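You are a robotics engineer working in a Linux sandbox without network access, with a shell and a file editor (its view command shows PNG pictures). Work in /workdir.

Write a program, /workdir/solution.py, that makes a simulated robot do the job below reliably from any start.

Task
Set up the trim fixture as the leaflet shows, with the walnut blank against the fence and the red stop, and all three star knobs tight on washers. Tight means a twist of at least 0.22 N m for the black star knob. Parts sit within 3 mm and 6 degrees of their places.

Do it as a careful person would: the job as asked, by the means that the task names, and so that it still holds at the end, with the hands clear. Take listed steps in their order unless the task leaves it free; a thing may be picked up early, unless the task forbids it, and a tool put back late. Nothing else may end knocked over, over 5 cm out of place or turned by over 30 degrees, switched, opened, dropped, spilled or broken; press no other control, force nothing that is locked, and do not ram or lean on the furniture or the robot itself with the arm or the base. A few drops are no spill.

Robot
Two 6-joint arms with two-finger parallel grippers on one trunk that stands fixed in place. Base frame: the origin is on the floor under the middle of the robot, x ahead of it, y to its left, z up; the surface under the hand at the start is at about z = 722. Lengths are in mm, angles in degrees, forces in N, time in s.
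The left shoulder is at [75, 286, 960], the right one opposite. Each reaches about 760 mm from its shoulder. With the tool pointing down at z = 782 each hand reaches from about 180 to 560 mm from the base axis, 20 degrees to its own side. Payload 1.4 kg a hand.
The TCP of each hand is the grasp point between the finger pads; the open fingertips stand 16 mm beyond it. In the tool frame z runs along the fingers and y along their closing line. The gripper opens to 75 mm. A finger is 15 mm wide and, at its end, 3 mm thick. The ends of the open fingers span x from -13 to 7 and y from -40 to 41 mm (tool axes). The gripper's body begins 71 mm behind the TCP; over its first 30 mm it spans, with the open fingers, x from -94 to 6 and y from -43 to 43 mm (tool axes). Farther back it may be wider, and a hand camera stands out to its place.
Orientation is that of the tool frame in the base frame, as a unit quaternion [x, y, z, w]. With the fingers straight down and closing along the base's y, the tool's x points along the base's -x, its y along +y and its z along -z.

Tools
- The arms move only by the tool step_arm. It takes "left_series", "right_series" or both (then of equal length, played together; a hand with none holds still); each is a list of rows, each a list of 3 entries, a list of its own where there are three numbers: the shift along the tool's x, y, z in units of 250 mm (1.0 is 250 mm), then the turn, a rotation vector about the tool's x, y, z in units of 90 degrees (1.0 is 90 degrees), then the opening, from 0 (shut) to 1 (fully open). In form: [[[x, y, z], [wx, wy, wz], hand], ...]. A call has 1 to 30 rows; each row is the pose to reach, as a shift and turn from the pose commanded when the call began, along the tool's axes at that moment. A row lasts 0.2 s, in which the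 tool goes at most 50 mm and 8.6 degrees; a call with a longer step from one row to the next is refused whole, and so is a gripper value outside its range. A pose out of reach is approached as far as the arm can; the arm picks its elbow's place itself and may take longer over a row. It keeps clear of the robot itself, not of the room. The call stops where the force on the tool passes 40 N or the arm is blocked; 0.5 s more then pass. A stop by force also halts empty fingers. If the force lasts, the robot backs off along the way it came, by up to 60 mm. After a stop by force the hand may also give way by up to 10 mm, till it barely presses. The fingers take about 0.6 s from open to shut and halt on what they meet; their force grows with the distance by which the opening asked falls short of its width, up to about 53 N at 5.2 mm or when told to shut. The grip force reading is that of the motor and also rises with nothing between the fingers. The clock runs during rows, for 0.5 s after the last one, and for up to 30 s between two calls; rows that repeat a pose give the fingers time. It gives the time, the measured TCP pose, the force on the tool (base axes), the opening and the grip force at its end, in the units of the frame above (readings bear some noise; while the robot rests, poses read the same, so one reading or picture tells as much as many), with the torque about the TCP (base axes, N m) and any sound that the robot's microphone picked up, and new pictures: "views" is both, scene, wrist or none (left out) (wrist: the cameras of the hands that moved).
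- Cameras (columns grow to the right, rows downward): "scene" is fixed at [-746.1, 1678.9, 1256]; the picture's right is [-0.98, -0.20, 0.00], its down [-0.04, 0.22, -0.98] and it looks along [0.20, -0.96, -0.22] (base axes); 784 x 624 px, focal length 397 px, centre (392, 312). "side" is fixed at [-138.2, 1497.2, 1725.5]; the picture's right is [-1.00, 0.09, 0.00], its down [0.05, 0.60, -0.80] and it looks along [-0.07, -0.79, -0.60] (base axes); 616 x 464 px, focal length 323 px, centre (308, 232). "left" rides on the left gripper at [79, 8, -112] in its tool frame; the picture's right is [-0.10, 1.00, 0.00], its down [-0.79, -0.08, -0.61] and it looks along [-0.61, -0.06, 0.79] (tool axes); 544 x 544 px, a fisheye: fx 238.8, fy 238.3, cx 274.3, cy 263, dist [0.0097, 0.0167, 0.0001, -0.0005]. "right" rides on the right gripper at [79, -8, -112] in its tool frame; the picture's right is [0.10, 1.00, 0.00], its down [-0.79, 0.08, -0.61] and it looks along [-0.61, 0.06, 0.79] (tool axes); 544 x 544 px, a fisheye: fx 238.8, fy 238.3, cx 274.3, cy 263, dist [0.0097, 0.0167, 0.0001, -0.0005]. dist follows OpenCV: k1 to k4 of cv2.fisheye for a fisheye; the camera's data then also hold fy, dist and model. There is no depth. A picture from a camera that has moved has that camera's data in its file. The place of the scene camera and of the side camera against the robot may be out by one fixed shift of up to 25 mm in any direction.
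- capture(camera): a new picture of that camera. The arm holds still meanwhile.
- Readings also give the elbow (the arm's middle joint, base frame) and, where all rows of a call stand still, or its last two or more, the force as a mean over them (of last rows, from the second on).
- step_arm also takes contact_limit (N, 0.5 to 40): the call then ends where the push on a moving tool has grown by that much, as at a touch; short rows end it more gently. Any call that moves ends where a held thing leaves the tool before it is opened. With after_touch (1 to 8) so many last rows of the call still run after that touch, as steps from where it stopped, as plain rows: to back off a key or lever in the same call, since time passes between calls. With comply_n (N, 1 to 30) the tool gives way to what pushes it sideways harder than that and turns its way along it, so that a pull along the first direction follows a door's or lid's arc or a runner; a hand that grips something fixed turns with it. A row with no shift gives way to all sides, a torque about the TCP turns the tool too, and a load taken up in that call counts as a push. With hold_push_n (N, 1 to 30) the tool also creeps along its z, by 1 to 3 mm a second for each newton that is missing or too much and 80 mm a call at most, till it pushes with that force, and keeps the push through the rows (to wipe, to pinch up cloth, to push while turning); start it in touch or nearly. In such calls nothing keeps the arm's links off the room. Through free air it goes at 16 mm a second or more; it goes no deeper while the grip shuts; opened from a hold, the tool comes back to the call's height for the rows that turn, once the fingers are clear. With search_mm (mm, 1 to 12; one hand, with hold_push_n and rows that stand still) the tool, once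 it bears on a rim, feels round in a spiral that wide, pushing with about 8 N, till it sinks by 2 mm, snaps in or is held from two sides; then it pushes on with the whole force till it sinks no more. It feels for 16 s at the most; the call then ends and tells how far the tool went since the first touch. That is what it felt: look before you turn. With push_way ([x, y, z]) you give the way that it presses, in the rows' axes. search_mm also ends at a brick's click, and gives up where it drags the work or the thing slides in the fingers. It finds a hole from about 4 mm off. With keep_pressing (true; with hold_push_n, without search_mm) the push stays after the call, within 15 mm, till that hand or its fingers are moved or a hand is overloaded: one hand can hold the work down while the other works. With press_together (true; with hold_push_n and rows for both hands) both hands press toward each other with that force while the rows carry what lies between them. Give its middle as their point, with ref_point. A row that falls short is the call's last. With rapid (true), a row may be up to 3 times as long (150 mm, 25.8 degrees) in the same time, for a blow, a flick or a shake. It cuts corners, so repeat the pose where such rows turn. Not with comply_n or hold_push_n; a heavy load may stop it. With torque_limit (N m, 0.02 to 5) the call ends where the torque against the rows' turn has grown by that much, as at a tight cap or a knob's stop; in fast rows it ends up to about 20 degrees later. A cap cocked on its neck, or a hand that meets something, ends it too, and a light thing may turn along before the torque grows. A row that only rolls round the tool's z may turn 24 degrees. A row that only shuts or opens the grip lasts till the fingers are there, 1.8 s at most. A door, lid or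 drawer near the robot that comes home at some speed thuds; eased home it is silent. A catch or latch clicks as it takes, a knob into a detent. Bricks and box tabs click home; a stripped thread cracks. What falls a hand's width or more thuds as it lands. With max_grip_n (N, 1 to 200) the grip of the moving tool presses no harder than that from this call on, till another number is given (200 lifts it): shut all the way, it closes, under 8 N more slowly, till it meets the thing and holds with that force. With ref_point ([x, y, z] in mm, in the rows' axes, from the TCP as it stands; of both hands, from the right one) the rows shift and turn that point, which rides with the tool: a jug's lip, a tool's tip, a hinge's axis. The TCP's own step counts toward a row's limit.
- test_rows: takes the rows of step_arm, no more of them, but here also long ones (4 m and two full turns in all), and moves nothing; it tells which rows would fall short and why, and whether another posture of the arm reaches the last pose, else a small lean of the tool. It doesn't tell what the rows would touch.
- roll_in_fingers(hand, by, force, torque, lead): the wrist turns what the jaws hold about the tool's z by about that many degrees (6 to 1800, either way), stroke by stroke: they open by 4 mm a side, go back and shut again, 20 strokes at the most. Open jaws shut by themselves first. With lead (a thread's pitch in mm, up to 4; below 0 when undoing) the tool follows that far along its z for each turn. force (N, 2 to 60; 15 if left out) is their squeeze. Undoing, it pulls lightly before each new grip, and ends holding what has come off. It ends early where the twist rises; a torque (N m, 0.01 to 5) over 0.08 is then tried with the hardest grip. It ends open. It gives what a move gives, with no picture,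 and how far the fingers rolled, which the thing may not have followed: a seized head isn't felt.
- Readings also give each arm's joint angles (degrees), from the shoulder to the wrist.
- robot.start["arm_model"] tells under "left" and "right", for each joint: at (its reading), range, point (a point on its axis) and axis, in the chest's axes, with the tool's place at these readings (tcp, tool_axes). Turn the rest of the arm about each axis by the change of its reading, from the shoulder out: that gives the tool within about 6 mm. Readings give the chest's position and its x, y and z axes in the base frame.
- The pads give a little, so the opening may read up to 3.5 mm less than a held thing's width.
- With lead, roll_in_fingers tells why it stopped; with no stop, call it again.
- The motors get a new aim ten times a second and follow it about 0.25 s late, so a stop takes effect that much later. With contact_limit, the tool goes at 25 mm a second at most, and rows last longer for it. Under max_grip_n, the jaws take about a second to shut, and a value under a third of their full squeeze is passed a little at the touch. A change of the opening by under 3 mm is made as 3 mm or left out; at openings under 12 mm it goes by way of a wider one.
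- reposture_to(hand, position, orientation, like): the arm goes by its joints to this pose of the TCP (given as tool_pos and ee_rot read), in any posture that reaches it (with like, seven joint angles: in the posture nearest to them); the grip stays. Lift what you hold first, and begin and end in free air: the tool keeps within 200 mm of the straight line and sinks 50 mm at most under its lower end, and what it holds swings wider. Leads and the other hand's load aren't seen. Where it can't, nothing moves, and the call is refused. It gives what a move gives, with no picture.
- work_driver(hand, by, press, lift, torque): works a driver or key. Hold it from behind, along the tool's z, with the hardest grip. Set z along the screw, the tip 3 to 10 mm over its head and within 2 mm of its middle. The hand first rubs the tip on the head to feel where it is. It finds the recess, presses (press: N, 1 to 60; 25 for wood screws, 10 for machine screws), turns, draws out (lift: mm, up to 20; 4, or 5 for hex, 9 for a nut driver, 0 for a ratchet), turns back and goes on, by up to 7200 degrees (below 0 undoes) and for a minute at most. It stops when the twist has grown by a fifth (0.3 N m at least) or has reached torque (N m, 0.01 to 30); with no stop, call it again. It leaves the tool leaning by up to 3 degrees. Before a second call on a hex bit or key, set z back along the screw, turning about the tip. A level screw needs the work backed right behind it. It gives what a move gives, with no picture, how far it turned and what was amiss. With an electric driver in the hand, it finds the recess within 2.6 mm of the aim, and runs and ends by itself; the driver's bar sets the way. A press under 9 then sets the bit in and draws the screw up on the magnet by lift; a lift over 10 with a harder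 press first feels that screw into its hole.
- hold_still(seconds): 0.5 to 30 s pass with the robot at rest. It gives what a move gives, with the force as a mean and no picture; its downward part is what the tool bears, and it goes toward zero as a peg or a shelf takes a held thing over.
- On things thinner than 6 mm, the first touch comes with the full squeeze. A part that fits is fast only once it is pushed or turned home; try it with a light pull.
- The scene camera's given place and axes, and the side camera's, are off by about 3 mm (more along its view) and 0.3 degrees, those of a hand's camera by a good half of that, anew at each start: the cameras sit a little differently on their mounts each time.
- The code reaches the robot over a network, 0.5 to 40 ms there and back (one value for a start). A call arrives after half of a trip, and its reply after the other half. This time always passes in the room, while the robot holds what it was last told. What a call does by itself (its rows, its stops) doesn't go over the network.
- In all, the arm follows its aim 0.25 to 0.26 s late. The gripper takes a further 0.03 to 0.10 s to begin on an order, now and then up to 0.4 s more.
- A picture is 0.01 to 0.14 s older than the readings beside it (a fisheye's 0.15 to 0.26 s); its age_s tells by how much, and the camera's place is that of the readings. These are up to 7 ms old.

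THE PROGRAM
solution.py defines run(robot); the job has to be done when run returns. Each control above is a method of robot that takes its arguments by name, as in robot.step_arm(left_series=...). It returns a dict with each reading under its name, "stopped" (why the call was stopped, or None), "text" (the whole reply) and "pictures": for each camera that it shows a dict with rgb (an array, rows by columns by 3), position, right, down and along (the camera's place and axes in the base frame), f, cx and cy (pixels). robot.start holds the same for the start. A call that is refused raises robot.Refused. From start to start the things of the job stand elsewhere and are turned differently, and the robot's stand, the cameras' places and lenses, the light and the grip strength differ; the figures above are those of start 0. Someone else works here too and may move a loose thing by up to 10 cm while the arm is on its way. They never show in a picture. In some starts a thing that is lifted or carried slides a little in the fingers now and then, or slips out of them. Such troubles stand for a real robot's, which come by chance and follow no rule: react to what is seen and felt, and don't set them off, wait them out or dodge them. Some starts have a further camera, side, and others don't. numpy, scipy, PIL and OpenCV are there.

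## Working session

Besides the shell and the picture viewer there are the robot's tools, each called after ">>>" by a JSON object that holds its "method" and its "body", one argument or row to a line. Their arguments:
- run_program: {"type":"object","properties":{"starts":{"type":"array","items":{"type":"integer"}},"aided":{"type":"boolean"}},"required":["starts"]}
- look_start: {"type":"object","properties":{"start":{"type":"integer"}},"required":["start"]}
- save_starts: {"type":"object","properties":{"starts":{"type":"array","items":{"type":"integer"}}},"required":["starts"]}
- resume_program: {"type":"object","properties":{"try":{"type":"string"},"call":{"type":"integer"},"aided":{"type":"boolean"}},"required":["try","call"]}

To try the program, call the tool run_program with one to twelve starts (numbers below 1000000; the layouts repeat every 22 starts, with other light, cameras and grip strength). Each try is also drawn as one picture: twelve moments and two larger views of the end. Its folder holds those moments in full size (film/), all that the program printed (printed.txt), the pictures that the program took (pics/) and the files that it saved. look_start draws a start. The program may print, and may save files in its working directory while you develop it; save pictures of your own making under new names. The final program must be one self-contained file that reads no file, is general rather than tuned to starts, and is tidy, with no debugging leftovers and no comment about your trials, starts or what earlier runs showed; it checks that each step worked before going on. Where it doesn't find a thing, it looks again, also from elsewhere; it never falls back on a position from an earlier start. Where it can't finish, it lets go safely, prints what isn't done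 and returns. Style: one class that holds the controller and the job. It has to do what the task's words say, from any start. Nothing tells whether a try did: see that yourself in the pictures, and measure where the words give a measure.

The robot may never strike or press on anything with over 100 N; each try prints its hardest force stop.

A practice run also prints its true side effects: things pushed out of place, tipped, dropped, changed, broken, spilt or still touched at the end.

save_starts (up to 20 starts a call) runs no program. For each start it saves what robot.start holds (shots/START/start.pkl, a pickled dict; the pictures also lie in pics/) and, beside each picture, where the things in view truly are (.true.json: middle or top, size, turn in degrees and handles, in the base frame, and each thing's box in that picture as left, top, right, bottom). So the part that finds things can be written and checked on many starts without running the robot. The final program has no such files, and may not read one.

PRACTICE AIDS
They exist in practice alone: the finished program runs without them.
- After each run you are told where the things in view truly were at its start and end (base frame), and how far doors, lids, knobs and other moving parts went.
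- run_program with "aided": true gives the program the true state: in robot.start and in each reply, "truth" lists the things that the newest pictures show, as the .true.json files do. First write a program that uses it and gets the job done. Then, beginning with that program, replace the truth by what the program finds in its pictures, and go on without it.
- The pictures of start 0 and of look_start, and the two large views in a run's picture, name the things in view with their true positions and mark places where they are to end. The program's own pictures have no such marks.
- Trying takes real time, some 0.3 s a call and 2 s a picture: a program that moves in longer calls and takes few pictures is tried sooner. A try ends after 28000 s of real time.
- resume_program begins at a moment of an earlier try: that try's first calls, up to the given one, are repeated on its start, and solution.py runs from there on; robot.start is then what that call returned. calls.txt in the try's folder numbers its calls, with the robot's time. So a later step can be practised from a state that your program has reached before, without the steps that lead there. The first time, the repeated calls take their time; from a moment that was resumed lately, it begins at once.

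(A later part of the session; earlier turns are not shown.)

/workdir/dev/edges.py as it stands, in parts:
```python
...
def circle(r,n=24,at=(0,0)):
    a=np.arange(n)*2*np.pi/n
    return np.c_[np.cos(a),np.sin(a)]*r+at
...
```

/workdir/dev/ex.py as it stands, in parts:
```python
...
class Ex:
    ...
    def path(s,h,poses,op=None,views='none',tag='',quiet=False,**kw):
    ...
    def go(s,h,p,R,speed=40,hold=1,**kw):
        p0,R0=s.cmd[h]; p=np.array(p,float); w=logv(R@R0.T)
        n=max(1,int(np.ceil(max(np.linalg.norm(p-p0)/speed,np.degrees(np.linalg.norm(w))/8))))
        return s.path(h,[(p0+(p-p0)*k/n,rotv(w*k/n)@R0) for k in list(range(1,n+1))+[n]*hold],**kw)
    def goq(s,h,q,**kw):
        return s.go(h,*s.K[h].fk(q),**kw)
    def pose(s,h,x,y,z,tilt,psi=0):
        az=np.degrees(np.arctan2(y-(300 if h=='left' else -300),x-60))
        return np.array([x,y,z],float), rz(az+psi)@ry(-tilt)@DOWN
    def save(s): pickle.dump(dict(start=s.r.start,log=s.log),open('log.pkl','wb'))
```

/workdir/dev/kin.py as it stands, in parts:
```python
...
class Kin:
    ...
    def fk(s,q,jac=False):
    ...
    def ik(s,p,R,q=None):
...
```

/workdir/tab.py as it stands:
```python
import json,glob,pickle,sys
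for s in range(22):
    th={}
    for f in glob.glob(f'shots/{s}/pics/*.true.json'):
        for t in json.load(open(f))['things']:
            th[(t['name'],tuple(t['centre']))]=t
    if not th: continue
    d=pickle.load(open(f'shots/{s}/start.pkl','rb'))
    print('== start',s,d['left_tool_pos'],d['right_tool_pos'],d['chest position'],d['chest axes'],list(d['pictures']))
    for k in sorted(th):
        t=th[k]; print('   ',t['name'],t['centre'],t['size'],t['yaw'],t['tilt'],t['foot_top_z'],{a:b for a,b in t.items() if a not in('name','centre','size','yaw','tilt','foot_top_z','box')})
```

View /workdir/start0/pics/000_scene.png

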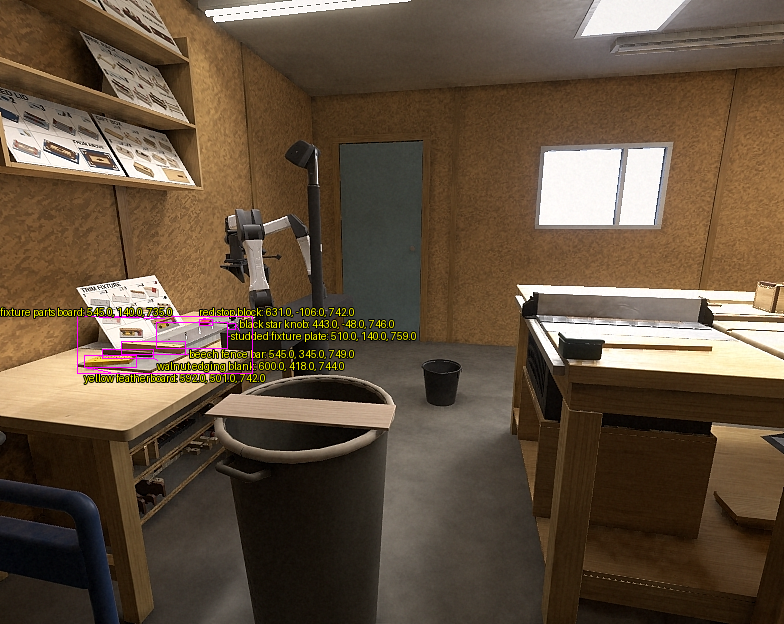

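View /workdir/start0/pics/000_left.png

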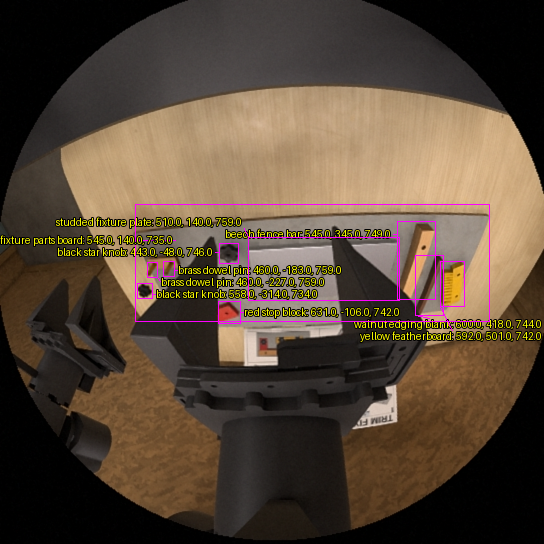

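```bash
cd /workdir; cat dev/t10.py dev/t7.py; cat solution.py; python3 tab.py | grep -E "==|knob|stop|feather|blank|fence" | cut -c1-110 | sed -e 's/black star //; s/red stop block/stop/; s/yellow featherboard/fb/; s/walnut edging blank/blank/; s/beech fence bar/fence/' | head -190
```

```text
from t7 import *
np.set_printoptions(suppress=True,linewidth=200,precision=2)
def feats(K,o,use):
    p,R,Jm,P=K.fk(o['q'],True); A=Jm[3:].T*180/np.pi
    cols={}
    cols['off']=Jm
    ee=p+R@np.array([-44,0,-100.])
    masses=[(2,(P[1]+P[2])/2,1.0,1),(3,(P[2]+P[3])/2,0.9,2),(5,P[4],0.5,4),(6,ee,0.8,5)]
    tau=np.array([sum(A[j]@np.cross(c-P[j],[0,0,-m*9.81])/1000 for _,c,m,last in masses if last>=j) for j in range(6)])
    cols['comp']=(Jm*tau)[:,1:]*0.3
    cols['sgn']=(Jm*np.tanh(tau/0.05))[:,3:]
    cols['fric']=Jm*np.clip((o['qc']-o['q'])/np.array([0.4,1.3,.8,.8,.7,.7]),-1,1)
    cols['scale']=Jm*(o['q']-[10,45,70,50,90,0])/60
    cam=o['v']['p']
    cols['mount']=np.vstack([R,np.zeros((3,3))])*2
    cols['mrot']=np.vstack([np.cross(R.T,p-cam).T,R])*np.pi/180
    base=P[0]
    cols['base']=np.c_[np.vstack([np.eye(3),np.zeros((3,3))])*2,np.vstack([np.cross(np.eye(3)[:2],p-base).T,np.eye(3)[:,:2]])*np.pi/180]
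    return np.hstack([cols[u] for u in use]),tau
for st in (0,5):
    am,out=pickle.load(open(f'cal{st}.pkl','rb'))
    for h in ('left','right'):
        K=Kin(am[h],np.array([0,0,960.])); O=[o for o in out if o['h']==h and o['sc']>120]
        for use in (['off'],['off','mount'],['off','mount','comp'],['off','mount','comp','sgn'],['off','mount','comp','fric'],['off','mount','comp','scale'],['off','mount','comp','sgn','fric','scale','mrot','base']):
            F=[feats(K,o,use)[0] for o in O]; n=F[0].shape[1]
            W=[np.linalg.inv(np.linalg.inv(o['H']+1e-6*np.eye(6))+np.diag(np.r_[[.5]*3,[np.radians(.15)]*3]**2)) for o in O]; w=np.ones(len(O))
            for it in range(6):
                A=np.eye(n)/4+sum(k*f.T@a@f for f,a,k in zip(F,W,w)); th=np.linalg.solve(A,sum(k*f.T@a@o['x'] for f,a,o,k in zip(F,W,O,w)))
                r=np.array([o['x']-f@th for f,o in zip(F,O)]); chi=np.array([a@b@a for a,b in zip(r,W)]); w=1/(1+chi/np.median(chi)/3)
            print(st,h,len(O),'+'.join(use),'chi',round(np.median(chi),1),np.median(np.abs(r[:,:3]),0)*1.48,np.degrees(np.median(np.abs(r[:,3:]),0))*1.48, th if len(use) in (1,8) else '')
from t4 import *
def look(v,c,size,px=300):
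    z=np.array(c)-v['p']; D=np.linalg.norm(z); z/=D; x=np.cross(z,[0,0,1.]); x/=np.linalg.norm(x); y=np.cross(z,x)
    a=(np.arange(px)-px/2+.5)/px*size
    P=np.array(c)+a[None,:,None]*x+a[:,None,None]*y
    uv=project(v,P).astype(np.float32)
    im=cv2.remap(np.ascontiguousarray(v['rgb']),uv[...,0],uv[...,1],cv2.INTER_LANCZOS4)
    def to(X):
        d=X-v['p']; d=d/(d@z)[...,None]*D; return np.stack([d@x,d@y],-1)/size*px+px/2-.5
    return im,to
def dots(im,uv,col=(255,0,255)):
    for p in uv: cv2.circle(im,tuple(np.round(p*16).astype(int)),12,col,-1,cv2.LINE_AA,4)
def best(out,c,n):
    r=[]
    for o in out:
        v=shifted(o['v'],o['x'],o['tool'][0]); uv=project(v,np.array(c)); w=dict(v); free_mask(w)
        if o['sc']>100 and np.linalg.norm(uv-v['c'])<240 and w['free'][int(uv[1])-15:int(uv[1])+15,int(uv[0])-15:int(uv[0])+15].min()>0: r.append((np.linalg.norm(v['p']-c),v))
    return [v for _,v in sorted(r,key=lambda a:a[0])[:n]]
if __name__=='__main__':
  am,out=pickle.load(open('cal0.pkl','rb')); Y0=140
  ims=[]
  for c in [(558,240,752),(489,220,765),(496,27.5,765)]:
    for v in best(out,c,5):
        im,to=look(v,c,50 if c[2]>760 else 30)
        if c[2]<760: dots(im,to(ring(5.3,752,c[:2])[0]))
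        else:
            dots(im,to(ring(4,752,c[:2],8)[0])); dots(im,to(ring(4,784,c[:2],8)[0]))
        ims.append(im)
  save(ims,5)
import sys; sys.path.insert(0,'/workdir/dev')
from ex import *
def run(robot):
    e=Ex(robot)
    e.go('left',[380,130,830],DOWN,quiet=True)
    e.go('right',[380,-130,950],rz(60)@ry(-30)@DOWN,quiet=True)
    for yaw,p in ((0,[380,110,830]),(-85,[380,130,830]),(60,[380,150,830])):
        e.go('right',[370,-100,1010],rz(75)@ry(-80)@DOWN,quiet=True)
        e.go('left',p,rz(yaw)@DOWN,quiet=True)
        e.go('right',[370,-10,1000],rz(85)@ry(-80)@DOWN,views='wrist',tag='see',hold=3)
    e.save()
== start 0 [263.4, 64.4, 1008.6] [335.3, -207.4, 954.2] [0.0, -0.1, 959.9] [[1.0, 0.0, 0.0], [0.0, 1.0, 0.0], 
    fence [545.0, 345.0, 749.0] [280.0, 30.0, 30.0] 0.0 0 [734.0, 764.0] {}
    knob [443.0, -48.0, 746.0] [40.0, 35.0, 24.0] -74.0 0 [734.0, 758.0] {}
    knob [530.0, -195.0, 746.0] [40.0, 35.0, 24.0] 0.0 0 [734.0, 758.0] {}
    knob [558.0, -314.0, 734.0] [40.0, 35.0, 24.0] -119.0 180 [722.0, 746.0] {}
    stop [631.0, -106.0, 742.0] [44.0, 70.0, 16.0] -156.0 0 [734.0, 750.0] {}
    blank [600.0, 418.0, 744.0] [220.0, 12.0, 20.0] -178.0 0 [734.0, 754.0] {}
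    fb [592.0, 501.0, 742.0] [150.0, 59.0, 16.0] -158.0 0 [734.0, 750.0] {}
== start 1 [313.0, 112.0, 954.5] [295.1, -151.7, 1016.5] [0.0, 0.0, 960.1] [[1.0, 0.0, 0.0], [0.0, 1.0, 0.0], 
    fence [545.0, 345.0, 749.0] [280.0, 30.0, 30.0] 0.0 0 [734.0, 764.0] {}
    knob [412.0, -77.0, 746.0] [40.0, 35.0, 24.0] -177.0 0 [734.0, 758.0] {}
    knob [579.0, -179.0, 746.0] [40.0, 35.0, 24.0] 58.0 0 [734.0, 758.0] {}
    knob [644.0, -277.0, 737.0] [40.0, 35.0, 24.0] 152.0 53 [709.0, 765.0] {}
    stop [654.0, 36.0, 742.0] [44.0, 70.0, 16.0] -144.0 0 [734.0, 750.0] {}
    blank [545.0, 405.0, 744.0] [220.0, 12.0, 20.0] 0.0 0 [734.0, 754.0] {}
    fb [584.0, 504.0, 742.0] [150.0, 59.0, 16.0] -165.0 0 [734.0, 750.0] {}
== start 2 [271.0, 449.6, 999.9] [338.3, -202.1, 981.8] [0.1, 0.2, 959.9] [[1.0, 0.0, 0.0], [0.0, 1.0, 0.0], [
    fence [545.0, 345.0, 749.0] [280.0, 30.0, 30.0] 0.0 0 [734.0, 764.0] {}
    knob [367.0, -89.0, 739.0] [40.0, 35.0, 24.0] 119.0 90 [713.0, 766.0] {}
    knob [539.0, -278.0, 737.0] [40.0, 35.0, 24.0] -157.0 53 [709.0, 765.0] {}
    knob [636.0, -159.0, 746.0] [40.0, 35.0, 24.0] 132.0 0 [734.0, 758.0] {}
    stop [687.0, 90.0, 742.0] [44.0, 70.0, 16.0] 179.0 0 [734.0, 750.0] {}
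    blank [545.0, 405.0, 744.0] [220.0, 12.0, 20.0] 0.0 0 [734.0, 754.0] {}
    fb [572.0, 527.0, 742.0] [150.0, 59.0, 16.0] -136.0 0 [734.0, 750.0] {}
== start 3 [359.4, 167.1, 954.9] [289.8, -164.1, 985.5] [0.1, -0.1, 960.1] [[1.0, 0.0, 0.0], [0.0, 1.0, 0.0], 
    fence [545.0, 345.0, 749.0] [280.0, 30.0, 30.0] 0.0 0 [734.0, 764.0] {}
    knob [370.0, -90.0, 737.0] [40.0, 35.0, 24.0] 34.0 53 [709.0, 765.0] {}
    knob [579.0, -271.0, 735.0] [40.0, 35.0, 24.0] 163.0 6 [721.0, 749.0] {}
    knob [605.0, -195.0, 746.0] [40.0, 35.0, 24.0] 0.0 0 [734.0, 758.0] {}
    stop [658.0, 142.0, 742.0] [44.0, 70.0, 16.0] 87.0 0 [734.0, 750.0] {}
    blank [590.0, 398.0, 744.0] [220.0, 12.0, 20.0] -3.0 0 [734.0, 754.0] {}
    fb [626.0, 514.0, 742.0] [150.0, 59.0, 16.0] -107.0 0 [734.0, 750.0] {}
== start 4 [305.3, 138.8, 1011.1] [353.5, -173.4, 954.3] [0.0, -0.1, 960.0] [[1.0, 0.0, 0.0], [0.0, 1.0, 0.0],
    fence [545.0, 345.0, 749.0] [280.0, 30.0, 30.0] 0.0 0 [734.0, 764.0] {}
    knob [424.0, -76.0, 746.0] [40.0, 35.0, 24.0] 94.0 0 [734.0, 758.0] {}
    knob [595.0, -246.0, 746.0] [40.0, 35.0, 24.0] -171.0 0 [734.0, 758.0] {}
    knob [645.0, -183.0, 746.0] [40.0, 35.0, 24.0] -172.0 0 [734.0, 758.0] {}
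    stop [665.0, 79.0, 742.0] [44.0, 70.0, 16.0] -173.0 0 [734.0, 750.0] {}
    blank [545.0, 405.0, 744.0] [220.0, 12.0, 20.0] 0.0 0 [734.0, 754.0] {}
    fb [620.0, 503.0, 742.0] [150.0, 59.0, 16.0] -76.0 0 [734.0, 750.0] {}
== start 5 [270.7, 32.7, 955.2] [312.2, -280.2, 953.3] [0.1, -0.1, 959.9] [[1.0, 0.0, 0.0], [0.0, 1.0, 0.0], [
    fence [545.0, 245.0, 749.0] [280.0, 30.0, 30.0] 0.0 0 [734.0, 764.0] {}
    knob [365.0, -151.0, 739.0] [40.0, 35.0, 24.0] 80.0 90 [713.0, 766.0] {}
    knob [532.0, -315.0, 746.0] [40.0, 35.0, 24.0] -86.0 0 [734.0, 758.0] {}
    knob [642.0, -278.0, 746.0] [40.0, 35.0, 24.0] 6.0 0 [734.0, 758.0] {}
    stop [606.0, -156.0, 742.0] [44.0, 70.0, 16.0] 84.0 0 [734.0, 750.0] {}
    blank [545.0, 305.0, 744.0] [220.0, 12.0, 20.0] 0.0 0 [734.0, 754.0] {}
    fb [630.0, 413.0, 742.0] [150.0, 59.0, 16.0] -59.0 0 [734.0, 750.0] {}
== start 6 [294.4, 157.0, 1006.9] [282.1, -426.5, 972.4] [-0.2, 0.1, 959.8] [[1.0, 0.0, 0.0], [0.0, 1.0, 0.0],
    fence [545.0, 445.0, 749.0] [280.0, 30.0, 30.0] 0.0 0 [734.0, 764.0] {}
    knob [390.0, 32.0, 746.0] [40.0, 35.0, 24.0] -84.0 0 [734.0, 758.0] {}
    knob [514.0, -146.0, 746.0] [40.0, 35.0, 24.0] -154.0 0 [734.0, 758.0] {}
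    knob [618.0, -116.0, 746.0] [40.0, 35.0, 24.0] 124.0 0 [734.0, 758.0] {}
    stop [621.0, 218.0, 742.0] [44.0, 70.0, 16.0] 0.0 0 [734.0, 750.0] {}
    blank [545.0, 505.0, 744.0] [220.0, 12.0, 20.0] 0.0 0 [734.0, 754.0] {}
    fb [598.0, 618.0, 742.0] [150.0, 59.0, 16.0] 75.0 0 [734.0, 750.0] {}
== start 7 [268.3, 46.7, 954.8] [301.2, -258.6, 976.1] [-0.1, 0.1, 960.0] [[1.0, 0.0, 0.0], [0.0, 1.0, 0.0], [
    fence [535.0, 302.0, 749.0] [280.0, 30.0, 30.0] 177.0 0 [734.0, 764.0] {}
    knob [387.0, -112.0, 746.0] [40.0, 35.0, 24.0] -99.0 0 [734.0, 758.0] {}
    knob [530.0, -245.0, 746.0] [40.0, 35.0, 24.0] 0.0 0 [734.0, 758.0] {}
    knob [599.0, -272.0, 746.0] [40.0, 35.0, 24.0] 127.0 0 [734.0, 758.0] {}
    stop [663.0, -144.0, 742.0] [44.0, 70.0, 16.0] 56.0 0 [734.0, 750.0] {}
    blank [545.0, 355.0, 744.0] [220.0, 12.0, 20.0] 0.0 0 [734.0, 754.0] {}
    fb [511.0, 474.0, 742.0] [150.0, 59.0, 16.0] -36.0 0 [734.0, 750.0] {}
== start 8 [265.1, 56.1, 982.1] [357.2, -223.4, 953.4] [0.1, 0.2, 959.9] [[1.0, 0.0, 0.0], [0.0, 1.0, 0.0], [0
    fence [545.0, 345.0, 749.0] [280.0, 30.0, 30.0] 0.0 0 [734.0, 764.0] {}
    knob [372.0, -69.0, 735.0] [40.0, 35.0, 24.0] -25.0 5 [721.0, 749.0] {}
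    knob [510.0, -236.0, 746.0] [40.0, 35.0, 24.0] 60.0 0 [734.0, 758.0] {}
    knob [596.0, -243.0, 746.0] [40.0, 35.0, 24.0] -169.0 0 [734.0, 758.0] {}
    stop [655.0, 4.0, 742.0] [44.0, 70.0, 16.0] 142.0 0 [734.0, 750.0] {}
    blank [545.0, 405.0, 744.0] [220.0, 12.0, 20.0] 0.0 0 [734.0, 754.0] {}
    fb [605.0, 546.0, 741.0] [150.0, 59.0, 16.0] 48.0 9 [722.0, 761.0] {}
== start 9 [306.1, 128.9, 975.8] [295.2, -155.6, 990.5] [-0.2, 0.2, 960.0] [[1.0, 0.0, 0.0], [0.0, 1.0, 0.0], 
    fence [545.0, 395.0, 749.0] [280.0, 30.0, 30.0] 0.0 0 [734.0, 764.0] {}
    knob [394.0, -44.0, 746.0] [40.0, 35.0, 24.0] -88.0 0 [734.0, 758.0] {}
    knob [551.0, -204.0, 746.0] [40.0, 35.0, 24.0] -44.0 0 [734.0, 758.0] {}
    knob [638.0, -88.0, 746.0] [40.0, 35.0, 24.0] -24.0 0 [734.0, 758.0] {}
    stop [678.0, -9.0, 742.0] [44.0, 70.0, 16.0] -16.0 0 [734.0, 750.0] {}
    blank [545.0, 455.0, 744.0] [220.0, 12.0, 20.0] 0.0 0 [734.0, 754.0] {}
    fb [640.0, 524.0, 742.0] [150.0, 59.0, 16.0] -176.0 0 [734.0, 750.0] {}
== start 10 [276.4, 443.5, 984.6] [248.1, -479.8, 997.3] [0.1, -0.1, 960.0] [[1.0, 0.0, 0.0], [0.0, 1.0, 0.0],
    fence [545.0, 345.0, 749.0] [280.0, 30.0, 30.0] 0.0 0 [734.0, 764.0] {}
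    knob [386.0, -91.0, 746.0] [40.0, 35.0, 24.0] 43.0 0 [734.0, 758.0] {}
    knob [530.0, -195.0, 746.0] [40.0, 35.0, 24.0] 0.0 0 [734.0, 758.0] {}
    knob [587.0, -259.0, 746.0] [40.0, 35.0, 24.0] -46.0 0 [734.0, 758.0] {}
    stop [657.0, 37.0, 742.0] [44.0, 70.0, 16.0] -83.0 0 [734.0, 750.0] {}
    blank [545.0, 405.0, 744.0] [220.0, 12.0, 20.0] 0.0 0 [734.0, 754.0] {}
    fb [507.0, 512.0, 742.0] [150.0, 59.0, 16.0] -47.0 0 [734.0, 750.0] {}
== start 11 [355.1, 170.9, 954.3] [315.3, -532.6, 955.8] [0.0, -0.2, 960.0] [[1.0, 0.0, 0.0], [0.0, 1.0, 0.0],
    fence [545.0, 345.0, 749.0] [280.0, 30.0, 30.0] 0.0 0 [734.0, 764.0] {}
    knob [418.0, -62.0, 746.0] [40.0, 35.0, 24.0] -100.0 0 [734.0, 758.0] {}
    knob [556.0, -272.0, 735.0] [40.0, 35.0, 24.0] -62.0 6 [720.0, 749.0] {}
    knob [625.0, -275.0, 737.0] [40.0, 35.0, 24.0] -6.0 53 [709.0, 765.0] {}
    stop [680.0, 122.0, 742.0] [44.0, 70.0, 16.0] -169.0 0 [734.0, 750.0] {}
    blank [632.0, 408.0, 744.0] [220.0, 12.0, 20.0] 176.0 0 [734.0, 754.0] {}
    fb [544.0, 529.0, 742.0] [150.0, 59.0, 16.0] -111.0 0 [734.0, 750.0] {}
== start 12 [319.6, 98.1, 954.2] [326.4, -222.4, 986.4] [0.1, -0.1, 960.1] [[1.0, 0.0, 0.0], [0.0, 1.0, 0.0], 
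    fence [545.0, 345.0, 749.0] [280.0, 30.0, 30.0] 0.0 0 [734.0, 764.0] {}
    knob [470.0, -65.0, 746.0] [40.0, 35.0, 24.0] 0.0 0 [734.0, 758.0] {}
    knob [516.0, -247.0, 746.0] [40.0, 35.0, 24.0] -72.0 0 [734.0, 758.0] {}
    knob [566.0, -190.0, 746.0] [40.0, 35.0, 24.0] -4.0 0 [734.0, 758.0] {}
    stop [644.0, -69.0, 742.0] [44.0, 70.0, 16.0] -8.0 0 [734.0, 750.0] {}
    blank [610.0, 393.0, 744.0] [220.0, 12.0, 20.0] -178.0 0 [734.0, 754.0] {}
    fb [492.0, 544.0, 741.0] [150.0, 59.0, 16.0] 99.0 8 [722.0, 761.0] {}
== start 13 [289.5, 422.0, 1007.9] [304.8, -249.8, 983.6] [0.0, 0.2, 960.1] [[1.0, 0.0, 0.0], [0.0, 1.0, 0.0],
    fence [545.0, 245.0, 749.0] [280.0, 30.0, 30.0] 0.0 0 [734.0, 764.0] {}
    knob [428.0, -157.0, 746.0] [40.0, 35.0, 24.0] 176.0 0 [734.0, 758.0] {}
    knob [507.0, -300.0, 746.0] [40.0, 35.0, 24.0] 21.0 0 [734.0, 758.0] {}
    knob [626.0, -339.0, 746.0] [40.0, 35.0, 24.0] 112.0 0 [734.0, 758.0] {}
    stop [639.0, 145.0, 742.0] [44.0, 70.0, 16.0] 108.0 0 [734.0, 750.0] {}
    blank [614.0, 362.0, 744.0] [220.0, 12.0, 20.0] 0.0 0 [734.0, 754.0] {}
    fb [480.0, 422.0, 742.0] [150.0, 59.0, 16.0] -9.0 0 [734.0, 750.0] {}
== start 14 [301.7, 139.6, 953.5] [315.3, -532.0, 955.9] [-0.2, -0.1, 960.1] [[1.0, 0.0, 0.0], [0.0, 1.0, 0.0]
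    fence [545.0, 345.0, 749.0] [280.0, 30.0, 30.0] 0.0 0 [734.0, 764.0] {}
    knob [366.0, -54.0, 737.0] [40.0, 35.0, 24.0] -138.0 53 [709.0, 765.0] {}
    knob [510.0, -195.0, 746.0] [40.0, 35.0, 24.0] 57.0 0 [734.0, 758.0] {}
    knob [629.0, -239.0, 746.0] [40.0, 35.0, 24.0] -25.0 0 [734.0, 758.0] {}
    stop [652.0, 124.0, 742.0] [44.0, 70.0, 16.0] -71.0 0 [734.0, 750.0] {}
    blank [545.0, 405.0, 744.0] [220.0, 12.0, 20.0] 0.0 0 [734.0, 754.0] {}
    fb [501.0, 533.0, 742.0] [150.0, 59.0, 16.0] -105.0 0 [734.0, 750.0] {}
== start 15 [269.9, 42.2, 954.9] [333.5, -215.5, 983.7] [-0.0, -0.2, 959.8] [[1.0, 0.0, 0.0], [0.0, 1.0, 0.0],
    fence [545.0, 295.0, 749.0] [280.0, 30.0, 30.0] 0.0 0 [734.0, 764.0] {}
    knob [499.0, -107.0, 746.0] [40.0, 35.0, 24.0] -66.0 0 [734.0, 758.0] {}
    knob [538.0, -231.0, 746.0] [40.0, 35.0, 24.0] -27.0 0 [734.0, 758.0] {}
    knob [607.0, -275.0, 746.0] [40.0, 35.0, 24.0] -54.0 0 [734.0, 758.0] {}
    stop [647.0, 6.0, 742.0] [44.0, 70.0, 16.0] 51.0 0 [734.0, 750.0] {}
    blank [545.0, 355.0, 744.0] [220.0, 12.0, 20.0] 0.0 0 [734.0, 754.0] {}
    fb [589.0, 457.0, 742.0] [150.0, 59.0, 16.0] 55.0 0 [734.0, 750.0] {}
== start 16 [265.5, 454.8, 978.9] [354.8, -170.4, 953.7] [0.2, -0.0, 959.9] [[1.0, 0.0, 0.0], [0.0, 1.0, 0.0],
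    fence [545.0, 345.0, 749.0] [280.0, 30.0, 30.0] 0.0 0 [734.0, 764.0] {}
    knob [470.0, -65.0, 746.0] [40.0, 35.0, 24.0] 0.0 0 [734.0, 758.0] {}
    knob [549.0, -244.0, 746.0] [40.0, 35.0, 24.0] -63.0 0 [734.0, 758.0] {}
    knob [620.0, -170.0, 746.0] [40.0, 35.0, 24.0] 36.0 0 [734.0, 758.0] {}
    stop [649.0, 162.0, 742.0] [44.0, 70.0, 16.0] -143.0 0 [734.0, 750.0] {}
    blank [545.0, 405.0, 744.0] [220.0, 12.0, 20.0] 0.0 0 [734.0, 754.0] {}
    fb [575.0, 512.0, 742.0] [150.0, 59.0, 16.0] -35.0 0 [734.0, 750.0] {}
== start 17 [287.1, 171.3, 986.8] [263.4, -81.5, 1013.1] [0.1, 0.0, 959.8] [[1.0, 0.0, 0.0], [0.0, 1.0, 0.0], 
    fence [545.0, 445.0, 749.0] [280.0, 30.0, 30.0] 0.0 0 [734.0, 764.0] {}
    knob [362.0, -3.0, 734.0] [40.0, 35.0, 24.0] 30.0 0 [722.0, 746.0] {}
    knob [507.0, -147.0, 746.0] [40.0, 35.0, 24.0] 66.0 0 [734.0, 758.0] {}
    knob [620.0, -117.0, 746.0] [40.0, 35.0, 24.0] -59.0 0 [734.0, 758.0] {}
    stop [688.0, -31.0, 742.0] [44.0, 70.0, 16.0] 118.0 0 [734.0, 750.0] {}
    blank [545.0, 505.0, 744.0] [220.0, 12.0, 20.0] 0.0 0 [734.0, 754.0] {}
    fb [473.0, 613.0, 742.0] [150.0, 59.0, 16.0] -139.0 0 [734.0, 750.0] {}
== start 18 [274.3, 442.2, 995.6] [249.3, -481.6, 1022.6] [0.1, -0.0, 959.9] [[1.0, 0.0, 0.0], [0.0, 1.0, 0.0]
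    fence [545.0, 345.0, 749.0] [280.0, 30.0, 30.0] 0.0 0 [734.0, 764.0] {}
    knob [405.0, -85.0, 746.0] [40.0, 35.0, 24.0] 93.0 0 [734.0, 758.0] {}
    knob [566.0, -229.0, 746.0] [40.0, 35.0, 24.0] 24.0 0 [734.0, 758.0] {}
    knob [628.0, -282.0, 739.0] [40.0, 35.0, 24.0] -11.0 90 [713.0, 766.0] {}
    stop [655.0, 25.0, 742.0] [44.0, 70.0, 16.0] -118.0 0 [734.0, 750.0] {}
    blank [569.0, 418.0, 744.0] [220.0, 12.0, 20.0] 9.0 0 [734.0, 754.0] {}
    fb [512.0, 538.0, 742.0] [150.0, 59.0, 16.0] 26.0 0 [734.0, 750.0] {}
== start 19 [304.5, 134.7, 953.4] [270.5, -453.9, 1010.5] [-0.0, 0.1, 960.1] [[1.0, 0.0, 0.0], [0.0, 1.0, 0.0]
    fence [542.0, 380.0, 749.0] [280.0, 30.0, 30.0] 2.0 0 [734.0, 764.0] {}
    knob [421.0, -7.0, 746.0] [40.0, 35.0, 24.0] -12.0 0 [734.0, 758.0] {}
    knob [551.0, -170.0, 746.0] [40.0, 35.0, 24.0] 61.0 0 [734.0, 758.0] {}
    knob [638.0, -104.0, 746.0] [40.0, 35.0, 24.0] -25.0 0 [734.0, 758.0] {}
    stop [663.0, 129.0, 742.0] [44.0, 70.0, 16.0] -36.0 0 [734.0, 750.0] {}
    blank [545.0, 455.0, 744.0] [220.0, 12.0, 20.0] 0.0 0 [734.0, 754.0] {}
    fb [578.0, 599.0, 740.0] [150.0, 59.0, 16.0] 172.0 15 [722.0, 758.0] {}
== start 20 [349.8, 485.2, 955.2] [353.5, -174.0, 953.6] [-0.0, 0.0, 960.1] [[1.0, 0.0, 0.0], [0.0, 1.0, 0.0],
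    fence [545.0, 345.0, 749.0] [280.0, 30.0, 30.0] 0.0 0 [734.0, 764.0] {}
    knob [394.0, -99.0, 746.0] [40.0, 35.0, 24.0] 33.0 0 [734.0, 758.0] {}
    knob [536.0, -282.0, 739.0] [40.0, 35.0, 24.0] 141.0 90 [722.0, 757.0] {}
    knob [578.0, -195.0, 746.0] [40.0, 35.0, 24.0] 68.0 0 [734.0, 758.0] {}
    stop [637.0, -48.0, 742.0] [44.0, 70.0, 16.0] 52.0 0 [734.0, 750.0] {}
    blank [502.0, 387.0, 744.0] [220.0, 12.0, 20.0] 176.0 0 [734.0, 754.0] {}
    fb [547.0, 548.0, 741.0] [150.0, 59.0, 16.0] -59.0 9 [720.0, 761.0] {}
== start 21 [275.7, 440.0, 987.6] [280.7, -179.4, 1001.3] [-0.1, 0.0, 959.9] [[1.0, 0.0, 0.0], [0.0, 1.0, 0.0]
    fence [545.0, 345.0, 749.0] [280.0, 30.0, 30.0] 0.0 0 [734.0, 764.0] {}
    knob [470.0, -65.0, 746.0] [40.0, 35.0, 24.0] 0.0 0 [734.0, 758.0] {}
    knob [530.0, -195.0, 746.0] [40.0, 35.0, 24.0] 0.0 0 [734.0, 758.0] {}
    knob [631.0, -171.0, 746.0] [40.0, 35.0, 24.0] 23.0 0 [734.0, 758.0] {}
    stop [656.0, -26.0, 742.0] [44.0, 70.0, 16.0] 37.0 0 [734.0, 750.0] {}
    blank [545.0, 405.0, 744.0] [220.0, 12.0, 20.0] 0.0 0 [734.0, 754.0] {}
    fb [507.0, 518.0, 742.0] [150.0, 59.0, 16.0] 104.0 0 [734.0, 750.0] {}
```

```bash
cd /workdir/dev; cat > t13.py <<'E'
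from kin import *
import pickle,glob
np.set_printoptions(suppress=True,linewidth=200,precision=2)
for f in sorted(glob.glob('../runs/*/log.pkl')):
    d=pickle.load(open(f,'rb'))
    for h in('left','right'):
        K=Kin(d['start']['arm_model'][h],np.array([0,0,960.]))
        A=[];B=[]
        for l in d['log']:
            if l['h']!=h: continue
            r=l['rep'];q=np.array(r[h+'_joint angles'])[J]
            p,R,Jm,_=K.fk(q,True); Jr=Jm*180/np.pi
            tau=Jr[:3].T@np.array(r[h+'_contact_force'])/1000+Jr[3:].T@np.array(r[h+'_torque'])
            A.append(q-l['qc']);B.append(tau)
        if len(A)<15: continue
        A=np.array(A);B=np.array(B)
        fit=[np.polyfit(A[:,j],B[:,j],1) for j in range(6)]
        print(f[8:18],h,len(A),'k Nm/rad',np.array([a[0] for a in fit])*57.3,'off',np.array([a[1] for a in fit]),'res',np.array([np.std(B[:,j]-np.polyval(fit[j],A[:,j])) for j in range(6)]))
print(d['start']['arm_model']['left'])
print(d['log'][-1]['rep']['text'])
print(d['log'][-1]['rep'].keys())
E
python3 t13.py
```

```text
005_start0 left 106 k Nm/rad [11.72 -1.51 56.61 31.41  1.09  2.06] off [-0.02  0.02  0.2   0.09  0.01  0.  ] res [0.22 0.37 0.43 0.41 0.08 0.03]
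006_start0 left 81 k Nm/rad [21.28  9.86 44.39  4.23  3.12  2.62] off [-0.05  0.12 -0.05  0.04  0.01 -0.  ] res [0.23 0.4  0.4  0.43 0.1  0.03]
007_start0 left 55 k Nm/rad [ 11.82 -19.59  64.69 -43.61   0.46   4.37] off [-0.    0.18 -0.24  0.09 -0.    0.  ] res [0.27 0.39 0.5  0.77 0.09 0.09]
007_start0 right 55 k Nm/rad [ 14.39 -15.88  54.86 -22.69   1.55   2.4 ] off [-0.01  0.2  -0.19  0.04 -0.   -0.02] res [0.24 0.39 0.61 0.83 0.09 0.09]
007_start5 left 55 k Nm/rad [ 21.99 -16.4   55.56 -36.78  -1.58   6.28] off [ 0.08  0.16  0.08  0.1  -0.02  0.02] res [0.23 0.4  0.64 0.81 0.09 0.09]
007_start5 right 55 k Nm/rad [ 28.5  -14.73  42.98 -43.96  -0.07   2.53] off [ 0.02  0.19 -0.11  0.04  0.   -0.  ] res [0.32 0.49 0.81 0.75 0.12 0.1 ]
{'at': [46.5, 21.3, 0.0, 84.76, 73.54, 90.21, 45.89], 'range': [[-148.0, 173.0], [-88.0, 118.0], [0.0, 0.0], [2.0, 175.0], [-88.0, 88.0], [2.0, 178.0], [-118.0, 118.0]], 'point': [[60.0, 300.0, -40.9], [73.7, 285.5, 0.0], [73.7, 285.5, 0.0], [139.7, 215.9, 246.0], [313.2, 33.1, 235.9], [340.8, 4.1, 162.2], [313.9, 32.6, 126.6]], 'axis': [[0.0, 0.0, -1.0], [0.7254, 0.6883, 0.0], [0.0, 0.0, 0.0], [0.7254, 0.6883, 0.0], [0.7254, 0.6883, 0.0], [0.6883, -0.7254, 0.0071], [-0.0076, 0.0026, 1.0]], 'slides': [False, False, False, False, False, False, False], 'tcp': [270.9, 32.8, -4.7], 'tool_axes': [[-0.9999, 0.0107, -0.0076], [0.0107, 0.9999, -0.0026], [0.0076, -0.0026, -1.0]]}
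time: 22.6
left_tool_pos: [378.6, 149.8, 824.8]
left_ee_rot: [-0.492, 0.87, 0.009, -0.004]
left_contact_force: [2.2, -0.5, -0.8]
left_mean force: [2.6, -1.4, -0.49]
left_torque: [0.04, 0.01, -0.05]
left_width: 75.1
left_grip_force: 0.1
left_joint angles: [18.4, 28.6, 0.0, 105.4, 47.2, 90.4, 77.4]
left_elbow: [198.9, 253.9, 1191.9]
right_tool_pos: [364.3, -13.2, 995.1]
right_ee_rot: [-0.517, 0.569, 0.437, 0.467]
right_contact_force: [-3.2, -1.6, -0.1]
right_mean force: [-2.03, -0.86, -0.25]
right_torque: [-0.02, 0.04, 0.0]
right_width: 75.1
right_grip_force: 0.0
right_joint angles: [24.2, 3.2, 0.0, 131.3, -23.5, 30.5, -17.4]
right_elbow: [90.9, -286.0, 1223.9]
right joints allow a turn about the tool's z of: [130.0, -100.0]
chest position: [0.1, -0.1, 959.9]
chest axes: [[1.0, 0.0, 0.0], [0.0, 1.0, 0.0], [0.0, 0.0, 1.0]]
dict_keys(['stopped', 'text', 'time', 'left_tool_pos', 'left_ee_rot', 'left_contact_force', 'left_mean force', 'left_torque', 'left_width', 'left_grip_force', 'left_joint angles', 'left_elbow', 'right_tool_pos', 'right_ee_rot', 'right_contact_force', 'right_mean force', 'right_torque', 'right_width', 'right_grip_force', 'right_joint angles', 'right_elbow', "right joints allow a turn about the tool's z of", 'chest position', 'chest axes', 'pictures'])
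```

```bash
cd /workdir; cat > solution.py <<'E'
import sys; sys.path.insert(0,'/workdir/dev')
from ex import *
B=np.array([.45,1.5,.8,.9,.8,.75])
def run(robot):
    e=Ex(robot); h='left'; K=e.K[h]; rng=np.random.default_rng(1)
    p,R=e.pose(h,470,250,860,15,0)
    e.go(h,p,R,quiet=True)
    q0=K.ik(p,R,e.q(h))[0]
    out=[]
    for k in range(70):
        q=e.q(h); s=np.where(rng.random(6)<0.5+np.clip((q0-q)/6,-.5,.5),1,-1); a=rng.uniform(1.0,2.6,6)
        e.goq(h,q,hold=0,quiet=True) if k==0 else None
        q=e.q(h); n=1+k%2
        e.path(h,[K.fk(q)]+[K.fk(q+s*a*B)]*n+[K.fk(q)],rapid=True,quiet=True)
        out.append(('pulse',n,s,a,q,e.q(h)))
    for k in range(50):
        q=e.q(h); d=rng.uniform(0.3,4,6)*np.where(rng.random(6)<0.5+np.clip((q0-q)/8,-.5,.5),1,-1); n=[1,3,8][k%3]; s=np.sign(d)
        e.path(h,[K.fk(q+s*B)]+[K.fk(q+s*B+d*(i+1)/n) for i in range(n)]+[K.fk(q+s*B+d)]*2+[K.fk(q+d)],rapid=True,quiet=True)
        out.append(('ff',n,s,d,q,e.q(h)))
    pickle.dump(out,open('out.pkl','wb'))
    e.save()
E
```

```text
(no output)
```

>>> {"method": "run_program", "body": {
  "starts": [0,5,12]
}}

```text
start 0: the program ran to its end; ended at 194 s after 122 calls; force stops 0; side effects: none; picture: runs/010_start0/film.png
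truly, at the start (base frame, mm): brass dowel pin middle [460.0, -183.0, 759.0], turned -90.0 degrees; brass dowel pin middle [460.0, -227.0, 759.0], turned -90.0 degrees; beech fence bar middle [545.0, 345.0, 749.0], turned 0.0 degrees; red stop block middle [631.0, -106.0, 742.0], turned -156.0 degrees; walnut edging blank middle [600.0, 418.0, 744.0], turned -178.0 degrees; yellow featherboard middle [592.0, 501.0, 742.0], turned -158.0 degrees; thick steel washer middle [460.0, -122.0, 743.0], turned -90.0 degrees; thick steel washer middle [515.0, -122.0, 743.0], turned -90.0 degrees; thick steel washer middle [570.0, -122.0, 743.0], turned -90.0 degrees; black star knob middle [443.0, -48.0, 746.0], turned -74.0 degrees; black star knob middle [530.0, -195.0, 746.0], turned 0.0 degrees; black star knob middle [558.0, -314.0, 734.0], turned -119.0 degrees; studded fixture plate middle [510.0, 140.0, 759.0], turned -90.0 degrees; fixture parts board middle [545.0, 140.0, 735.0], turned -90.0 degrees
truly, at the end (base frame, mm): brass dowel pin middle [460.0, -183.0, 759.0], turned -90.0 degrees; brass dowel pin middle [460.0, -227.0, 759.0], turned -90.0 degrees; beech fence bar middle [545.0, 345.0, 749.0], turned 0.0 degrees; red stop block middle [631.0, -106.0, 742.0], turned -156.0 degrees; walnut edging blank middle [600.0, 418.0, 744.0], turned -178.0 degrees; yellow featherboard middle [592.0, 501.0, 742.0], turned -158.0 degrees; thick steel washer middle [460.0, -122.0, 743.0], turned -90.0 degrees; thick steel washer middle [515.0, -122.0, 743.0], turned -90.0 degrees; thick steel washer middle [570.0, -122.0, 743.0], turned -90.0 degrees; black star knob middle [443.0, -48.0, 746.0], turned -74.0 degrees; black star knob middle [530.0, -195.0,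 746.0], turned 0.0 degrees; black star knob middle [558.0, -314.0, 734.0], turned -119.0 degrees; studded fixture plate middle [510.0, 140.0, 759.0], turned -90.0 degrees; fixture parts board middle [545.0, 140.0, 735.0], turned -90.0 degrees; trim fixture leaflet middle [820.0, 140.0, 855.0], turned -90.0 degrees

start 5: the program ran to its end; ended at 195 s after 122 calls; force stops 0; side effects: none; picture: runs/010_start5/film.png
truly, at the start (base frame, mm): brass dowel pin middle [460.0, -283.0, 759.0], turned -90.0 degrees; brass dowel pin middle [460.0, -327.0, 759.0], turned -90.0 degrees; beech fence bar middle [545.0, 245.0, 749.0], turned 0.0 degrees; red stop block middle [606.0, -156.0, 742.0], turned 84.0 degrees; walnut edging blank middle [545.0, 305.0, 744.0], turned 0.0 degrees; yellow featherboard middle [630.0, 413.0, 742.0], turned -59.0 degrees; thick steel washer middle [460.0, -222.0, 743.0], turned -90.0 degrees; thick steel washer middle [515.0, -222.0, 743.0], turned -90.0 degrees; thick steel washer middle [570.0, -222.0, 743.0], turned -90.0 degrees; black star knob middle [365.0, -151.0, 739.0], turned 80.0 degrees; black star knob middle [532.0, -315.0, 746.0], turned -86.0 degrees; black star knob middle [642.0, -278.0, 746.0], turned 6.0 degrees; studded fixture plate middle [510.0, 40.0, 759.0], turned -90.0 degrees; fixture parts board middle [545.0, 40.0, 735.0], turned -90.0 degrees
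truly, at the end (base frame, mm): brass dowel pin middle [460.0, -283.0, 759.0], turned -90.0 degrees; brass dowel pin middle [460.0, -327.0, 759.0], turned -90.0 degrees; beech fence bar middle [545.0, 245.0, 749.0], turned 0.0 degrees; red stop block middle [606.0, -156.0, 742.0], turned 84.0 degrees; walnut edging blank middle [545.0, 305.0, 744.0], turned 0.0 degrees; yellow featherboard middle [630.0, 413.0, 742.0], turned -59.0 degrees; thick steel washer middle [460.0, -222.0, 743.0], turned -90.0 degrees; thick steel washer middle [515.0, -222.0, 743.0], turned -90.0 degrees; thick steel washer middle [570.0, -222.0, 743.0], turned -90.0 degrees; black star knob middle [365.0, -151.0, 739.0], turned 80.0 degrees; black star knob middle [532.0, -315.0, 746.0], turned -86.0 degrees; black star knob middle [642.0, -278.0, 746.0], turned 6.0 degrees; studded fixture plate middle [510.0, 40.0, 759.0], turned -90.0 degrees; fixture parts board middle [545.0, 40.0, 735.0], turned -90.0 degrees; trim fixture leaflet middle [820.0, 42.0, 855.0], turned -90.0 degrees

start 12: the program ran to its end; ended at 194 s after 122 calls; force stops 0; side effects: none; picture: runs/010_start12/film.png
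truly, at the start (base frame, mm): brass dowel pin middle [460.0, -183.0, 759.0], turned -90.0 degrees; brass dowel pin middle [460.0, -227.0, 759.0], turned -90.0 degrees; beech fence bar middle [545.0, 345.0, 749.0], turned 0.0 degrees; red stop block middle [644.0, -69.0, 742.0], turned -8.0 degrees; walnut edging blank middle [610.0, 393.0, 744.0], turned -178.0 degrees; yellow featherboard middle [492.0, 544.0, 741.0], turned 99.0 degrees; thick steel washer middle [460.0, -122.0, 743.0], turned -90.0 degrees; thick steel washer middle [515.0, -122.0, 743.0], turned -90.0 degrees; thick steel washer middle [570.0, -122.0, 743.0], turned -90.0 degrees; black star knob middle [470.0, -65.0, 746.0], turned 0.0 degrees; black star knob middle [516.0, -247.0, 746.0], turned -72.0 degrees; black star knob middle [566.0, -190.0, 746.0], turned -4.0 degrees; studded fixture plate middle [510.0, 140.0, 759.0], turned -90.0 degrees; fixture parts board middle [545.0, 140.0, 735.0], turned -90.0 degrees
truly, at the end (base frame, mm): brass dowel pin middle [460.0, -183.0, 759.0], turned -90.0 degrees; brass dowel pin middle [460.0, -227.0, 759.0], turned -90.0 degrees; beech fence bar middle [545.0, 345.0, 749.0], turned 0.0 degrees; red stop block middle [644.0, -69.0, 742.0], turned -8.0 degrees; walnut edging blank middle [610.0, 393.0, 744.0], turned -178.0 degrees; yellow featherboard middle [492.0, 544.0, 741.0], turned 99.0 degrees; thick steel washer middle [460.0, -122.0, 743.0], turned -90.0 degrees; thick steel washer middle [515.0, -122.0, 743.0], turned -90.0 degrees; thick steel washer middle [570.0, -122.0, 743.0], turned -90.0 degrees; black star knob middle [470.0, -65.0, 746.0], turned 0.0 degrees; black star knob middle [516.0, -247.0, 746.0], turned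 -72.0 degrees; black star knob middle [566.0, -190.0, 746.0], turned -4.0 degrees; studded fixture plate middle [510.0, 140.0, 759.0], turned -90.0 degrees; fixture parts board middle [545.0, 140.0, 735.0], turned -90.0 degrees; trim fixture leaflet middle [820.0, 140.0, 855.0], turned -90.0 degrees
```

```bash
cd /workdir/dev; cat > plot.py <<'E'
import numpy as np, cv2
COL=[(220,0,0),(0,150,0),(0,0,220),(200,120,0),(150,0,150),(0,150,150),(0,0,0),(120,120,120)]
def panel(series,title='',w=330,h=260,xl=None,yl=None,line=False):
    im=np.full((h,w,3),255,np.uint8)
    X=np.concatenate([np.ravel(s[0]) for s in series]);Y=np.concatenate([np.ravel(s[1]) for s in series])
    xl=xl or (X.min(),X.max()+1e-9); yl=yl or (Y.min(),Y.max()+1e-9)
    fx=lambda x:int(38+(x-xl[0])/(xl[1]-xl[0])*(w-46)); fy=lambda y:int(h-20-(y-yl[0])/(yl[1]-yl[0])*(h-38))
    def ticks(a,b):
        st=10**np.floor(np.log10((b-a)/2+1e-9)); st*=[1,2,5][int(np.searchsorted([7,14],(b-a)/st))]
        return np.arange(np.ceil(a/st)*st,b+1e-9,st)
    for x in ticks(*xl): cv2.line(im,(fx(x),16),(fx(x),h-20),(225,225,225)); cv2.putText(im,'%g'%round(x,3),(fx(x)-8,h-6),0,0.33,(0,0,0))
    for y in ticks(*yl): cv2.line(im,(38,fy(y)),(w-8,fy(y)),(225,225,225) if abs(y)>1e-9 else (150,150,150)); cv2.putText(im,'%g'%round(y,3),(2,fy(y)+3),0,0.33,(0,0,0))
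    for k,(x,y) in enumerate(series):
        P=[(fx(a),fy(b)) for a,b in zip(np.ravel(x),np.ravel(y))]
        for i,p in enumerate(P):
            cv2.circle(im,p,1 if line else 2,COL[k%8],-1)
            if line and i: cv2.line(im,P[i-1],p,COL[k%8],1,cv2.LINE_AA)
    cv2.putText(im,title,(40,11),0,0.4,(0,0,0)); return im
E
cat > t14.py <<'E'
from plot import *; from vis import save
import pickle
B=np.array([.45,1.5,.8,.9,.8,.75])
D=[pickle.load(open(f'../runs/010_start{s}/out.pkl','rb')) for s in (0,5,12)]
ims=[]
for n in (1,2):
  for j in range(6):
    ims.append(panel([([o[2][j]*o[3][j] for o in d if o[:2]==('pulse',n)],[(o[5]-o[4])[j] for o in d if o[:2]==('pulse',n)]) for d in D],f'pulse n={n} J{j}',w=260,h=220))
for n in (1,3,8):
  for j in range(6):
    ims.append(panel([([o[3][j] for o in d if o[:2]==('ff',n)],[(o[5]-o[4]-o[3])[j] for o in d if o[:2]==('ff',n)]) for d in D],f'ff n={n} J{j}',w=260,h=220,yl=(-1.2,1.2)))
save(ims,6)
E
python3 t14.py
```

```text
(no output)
```

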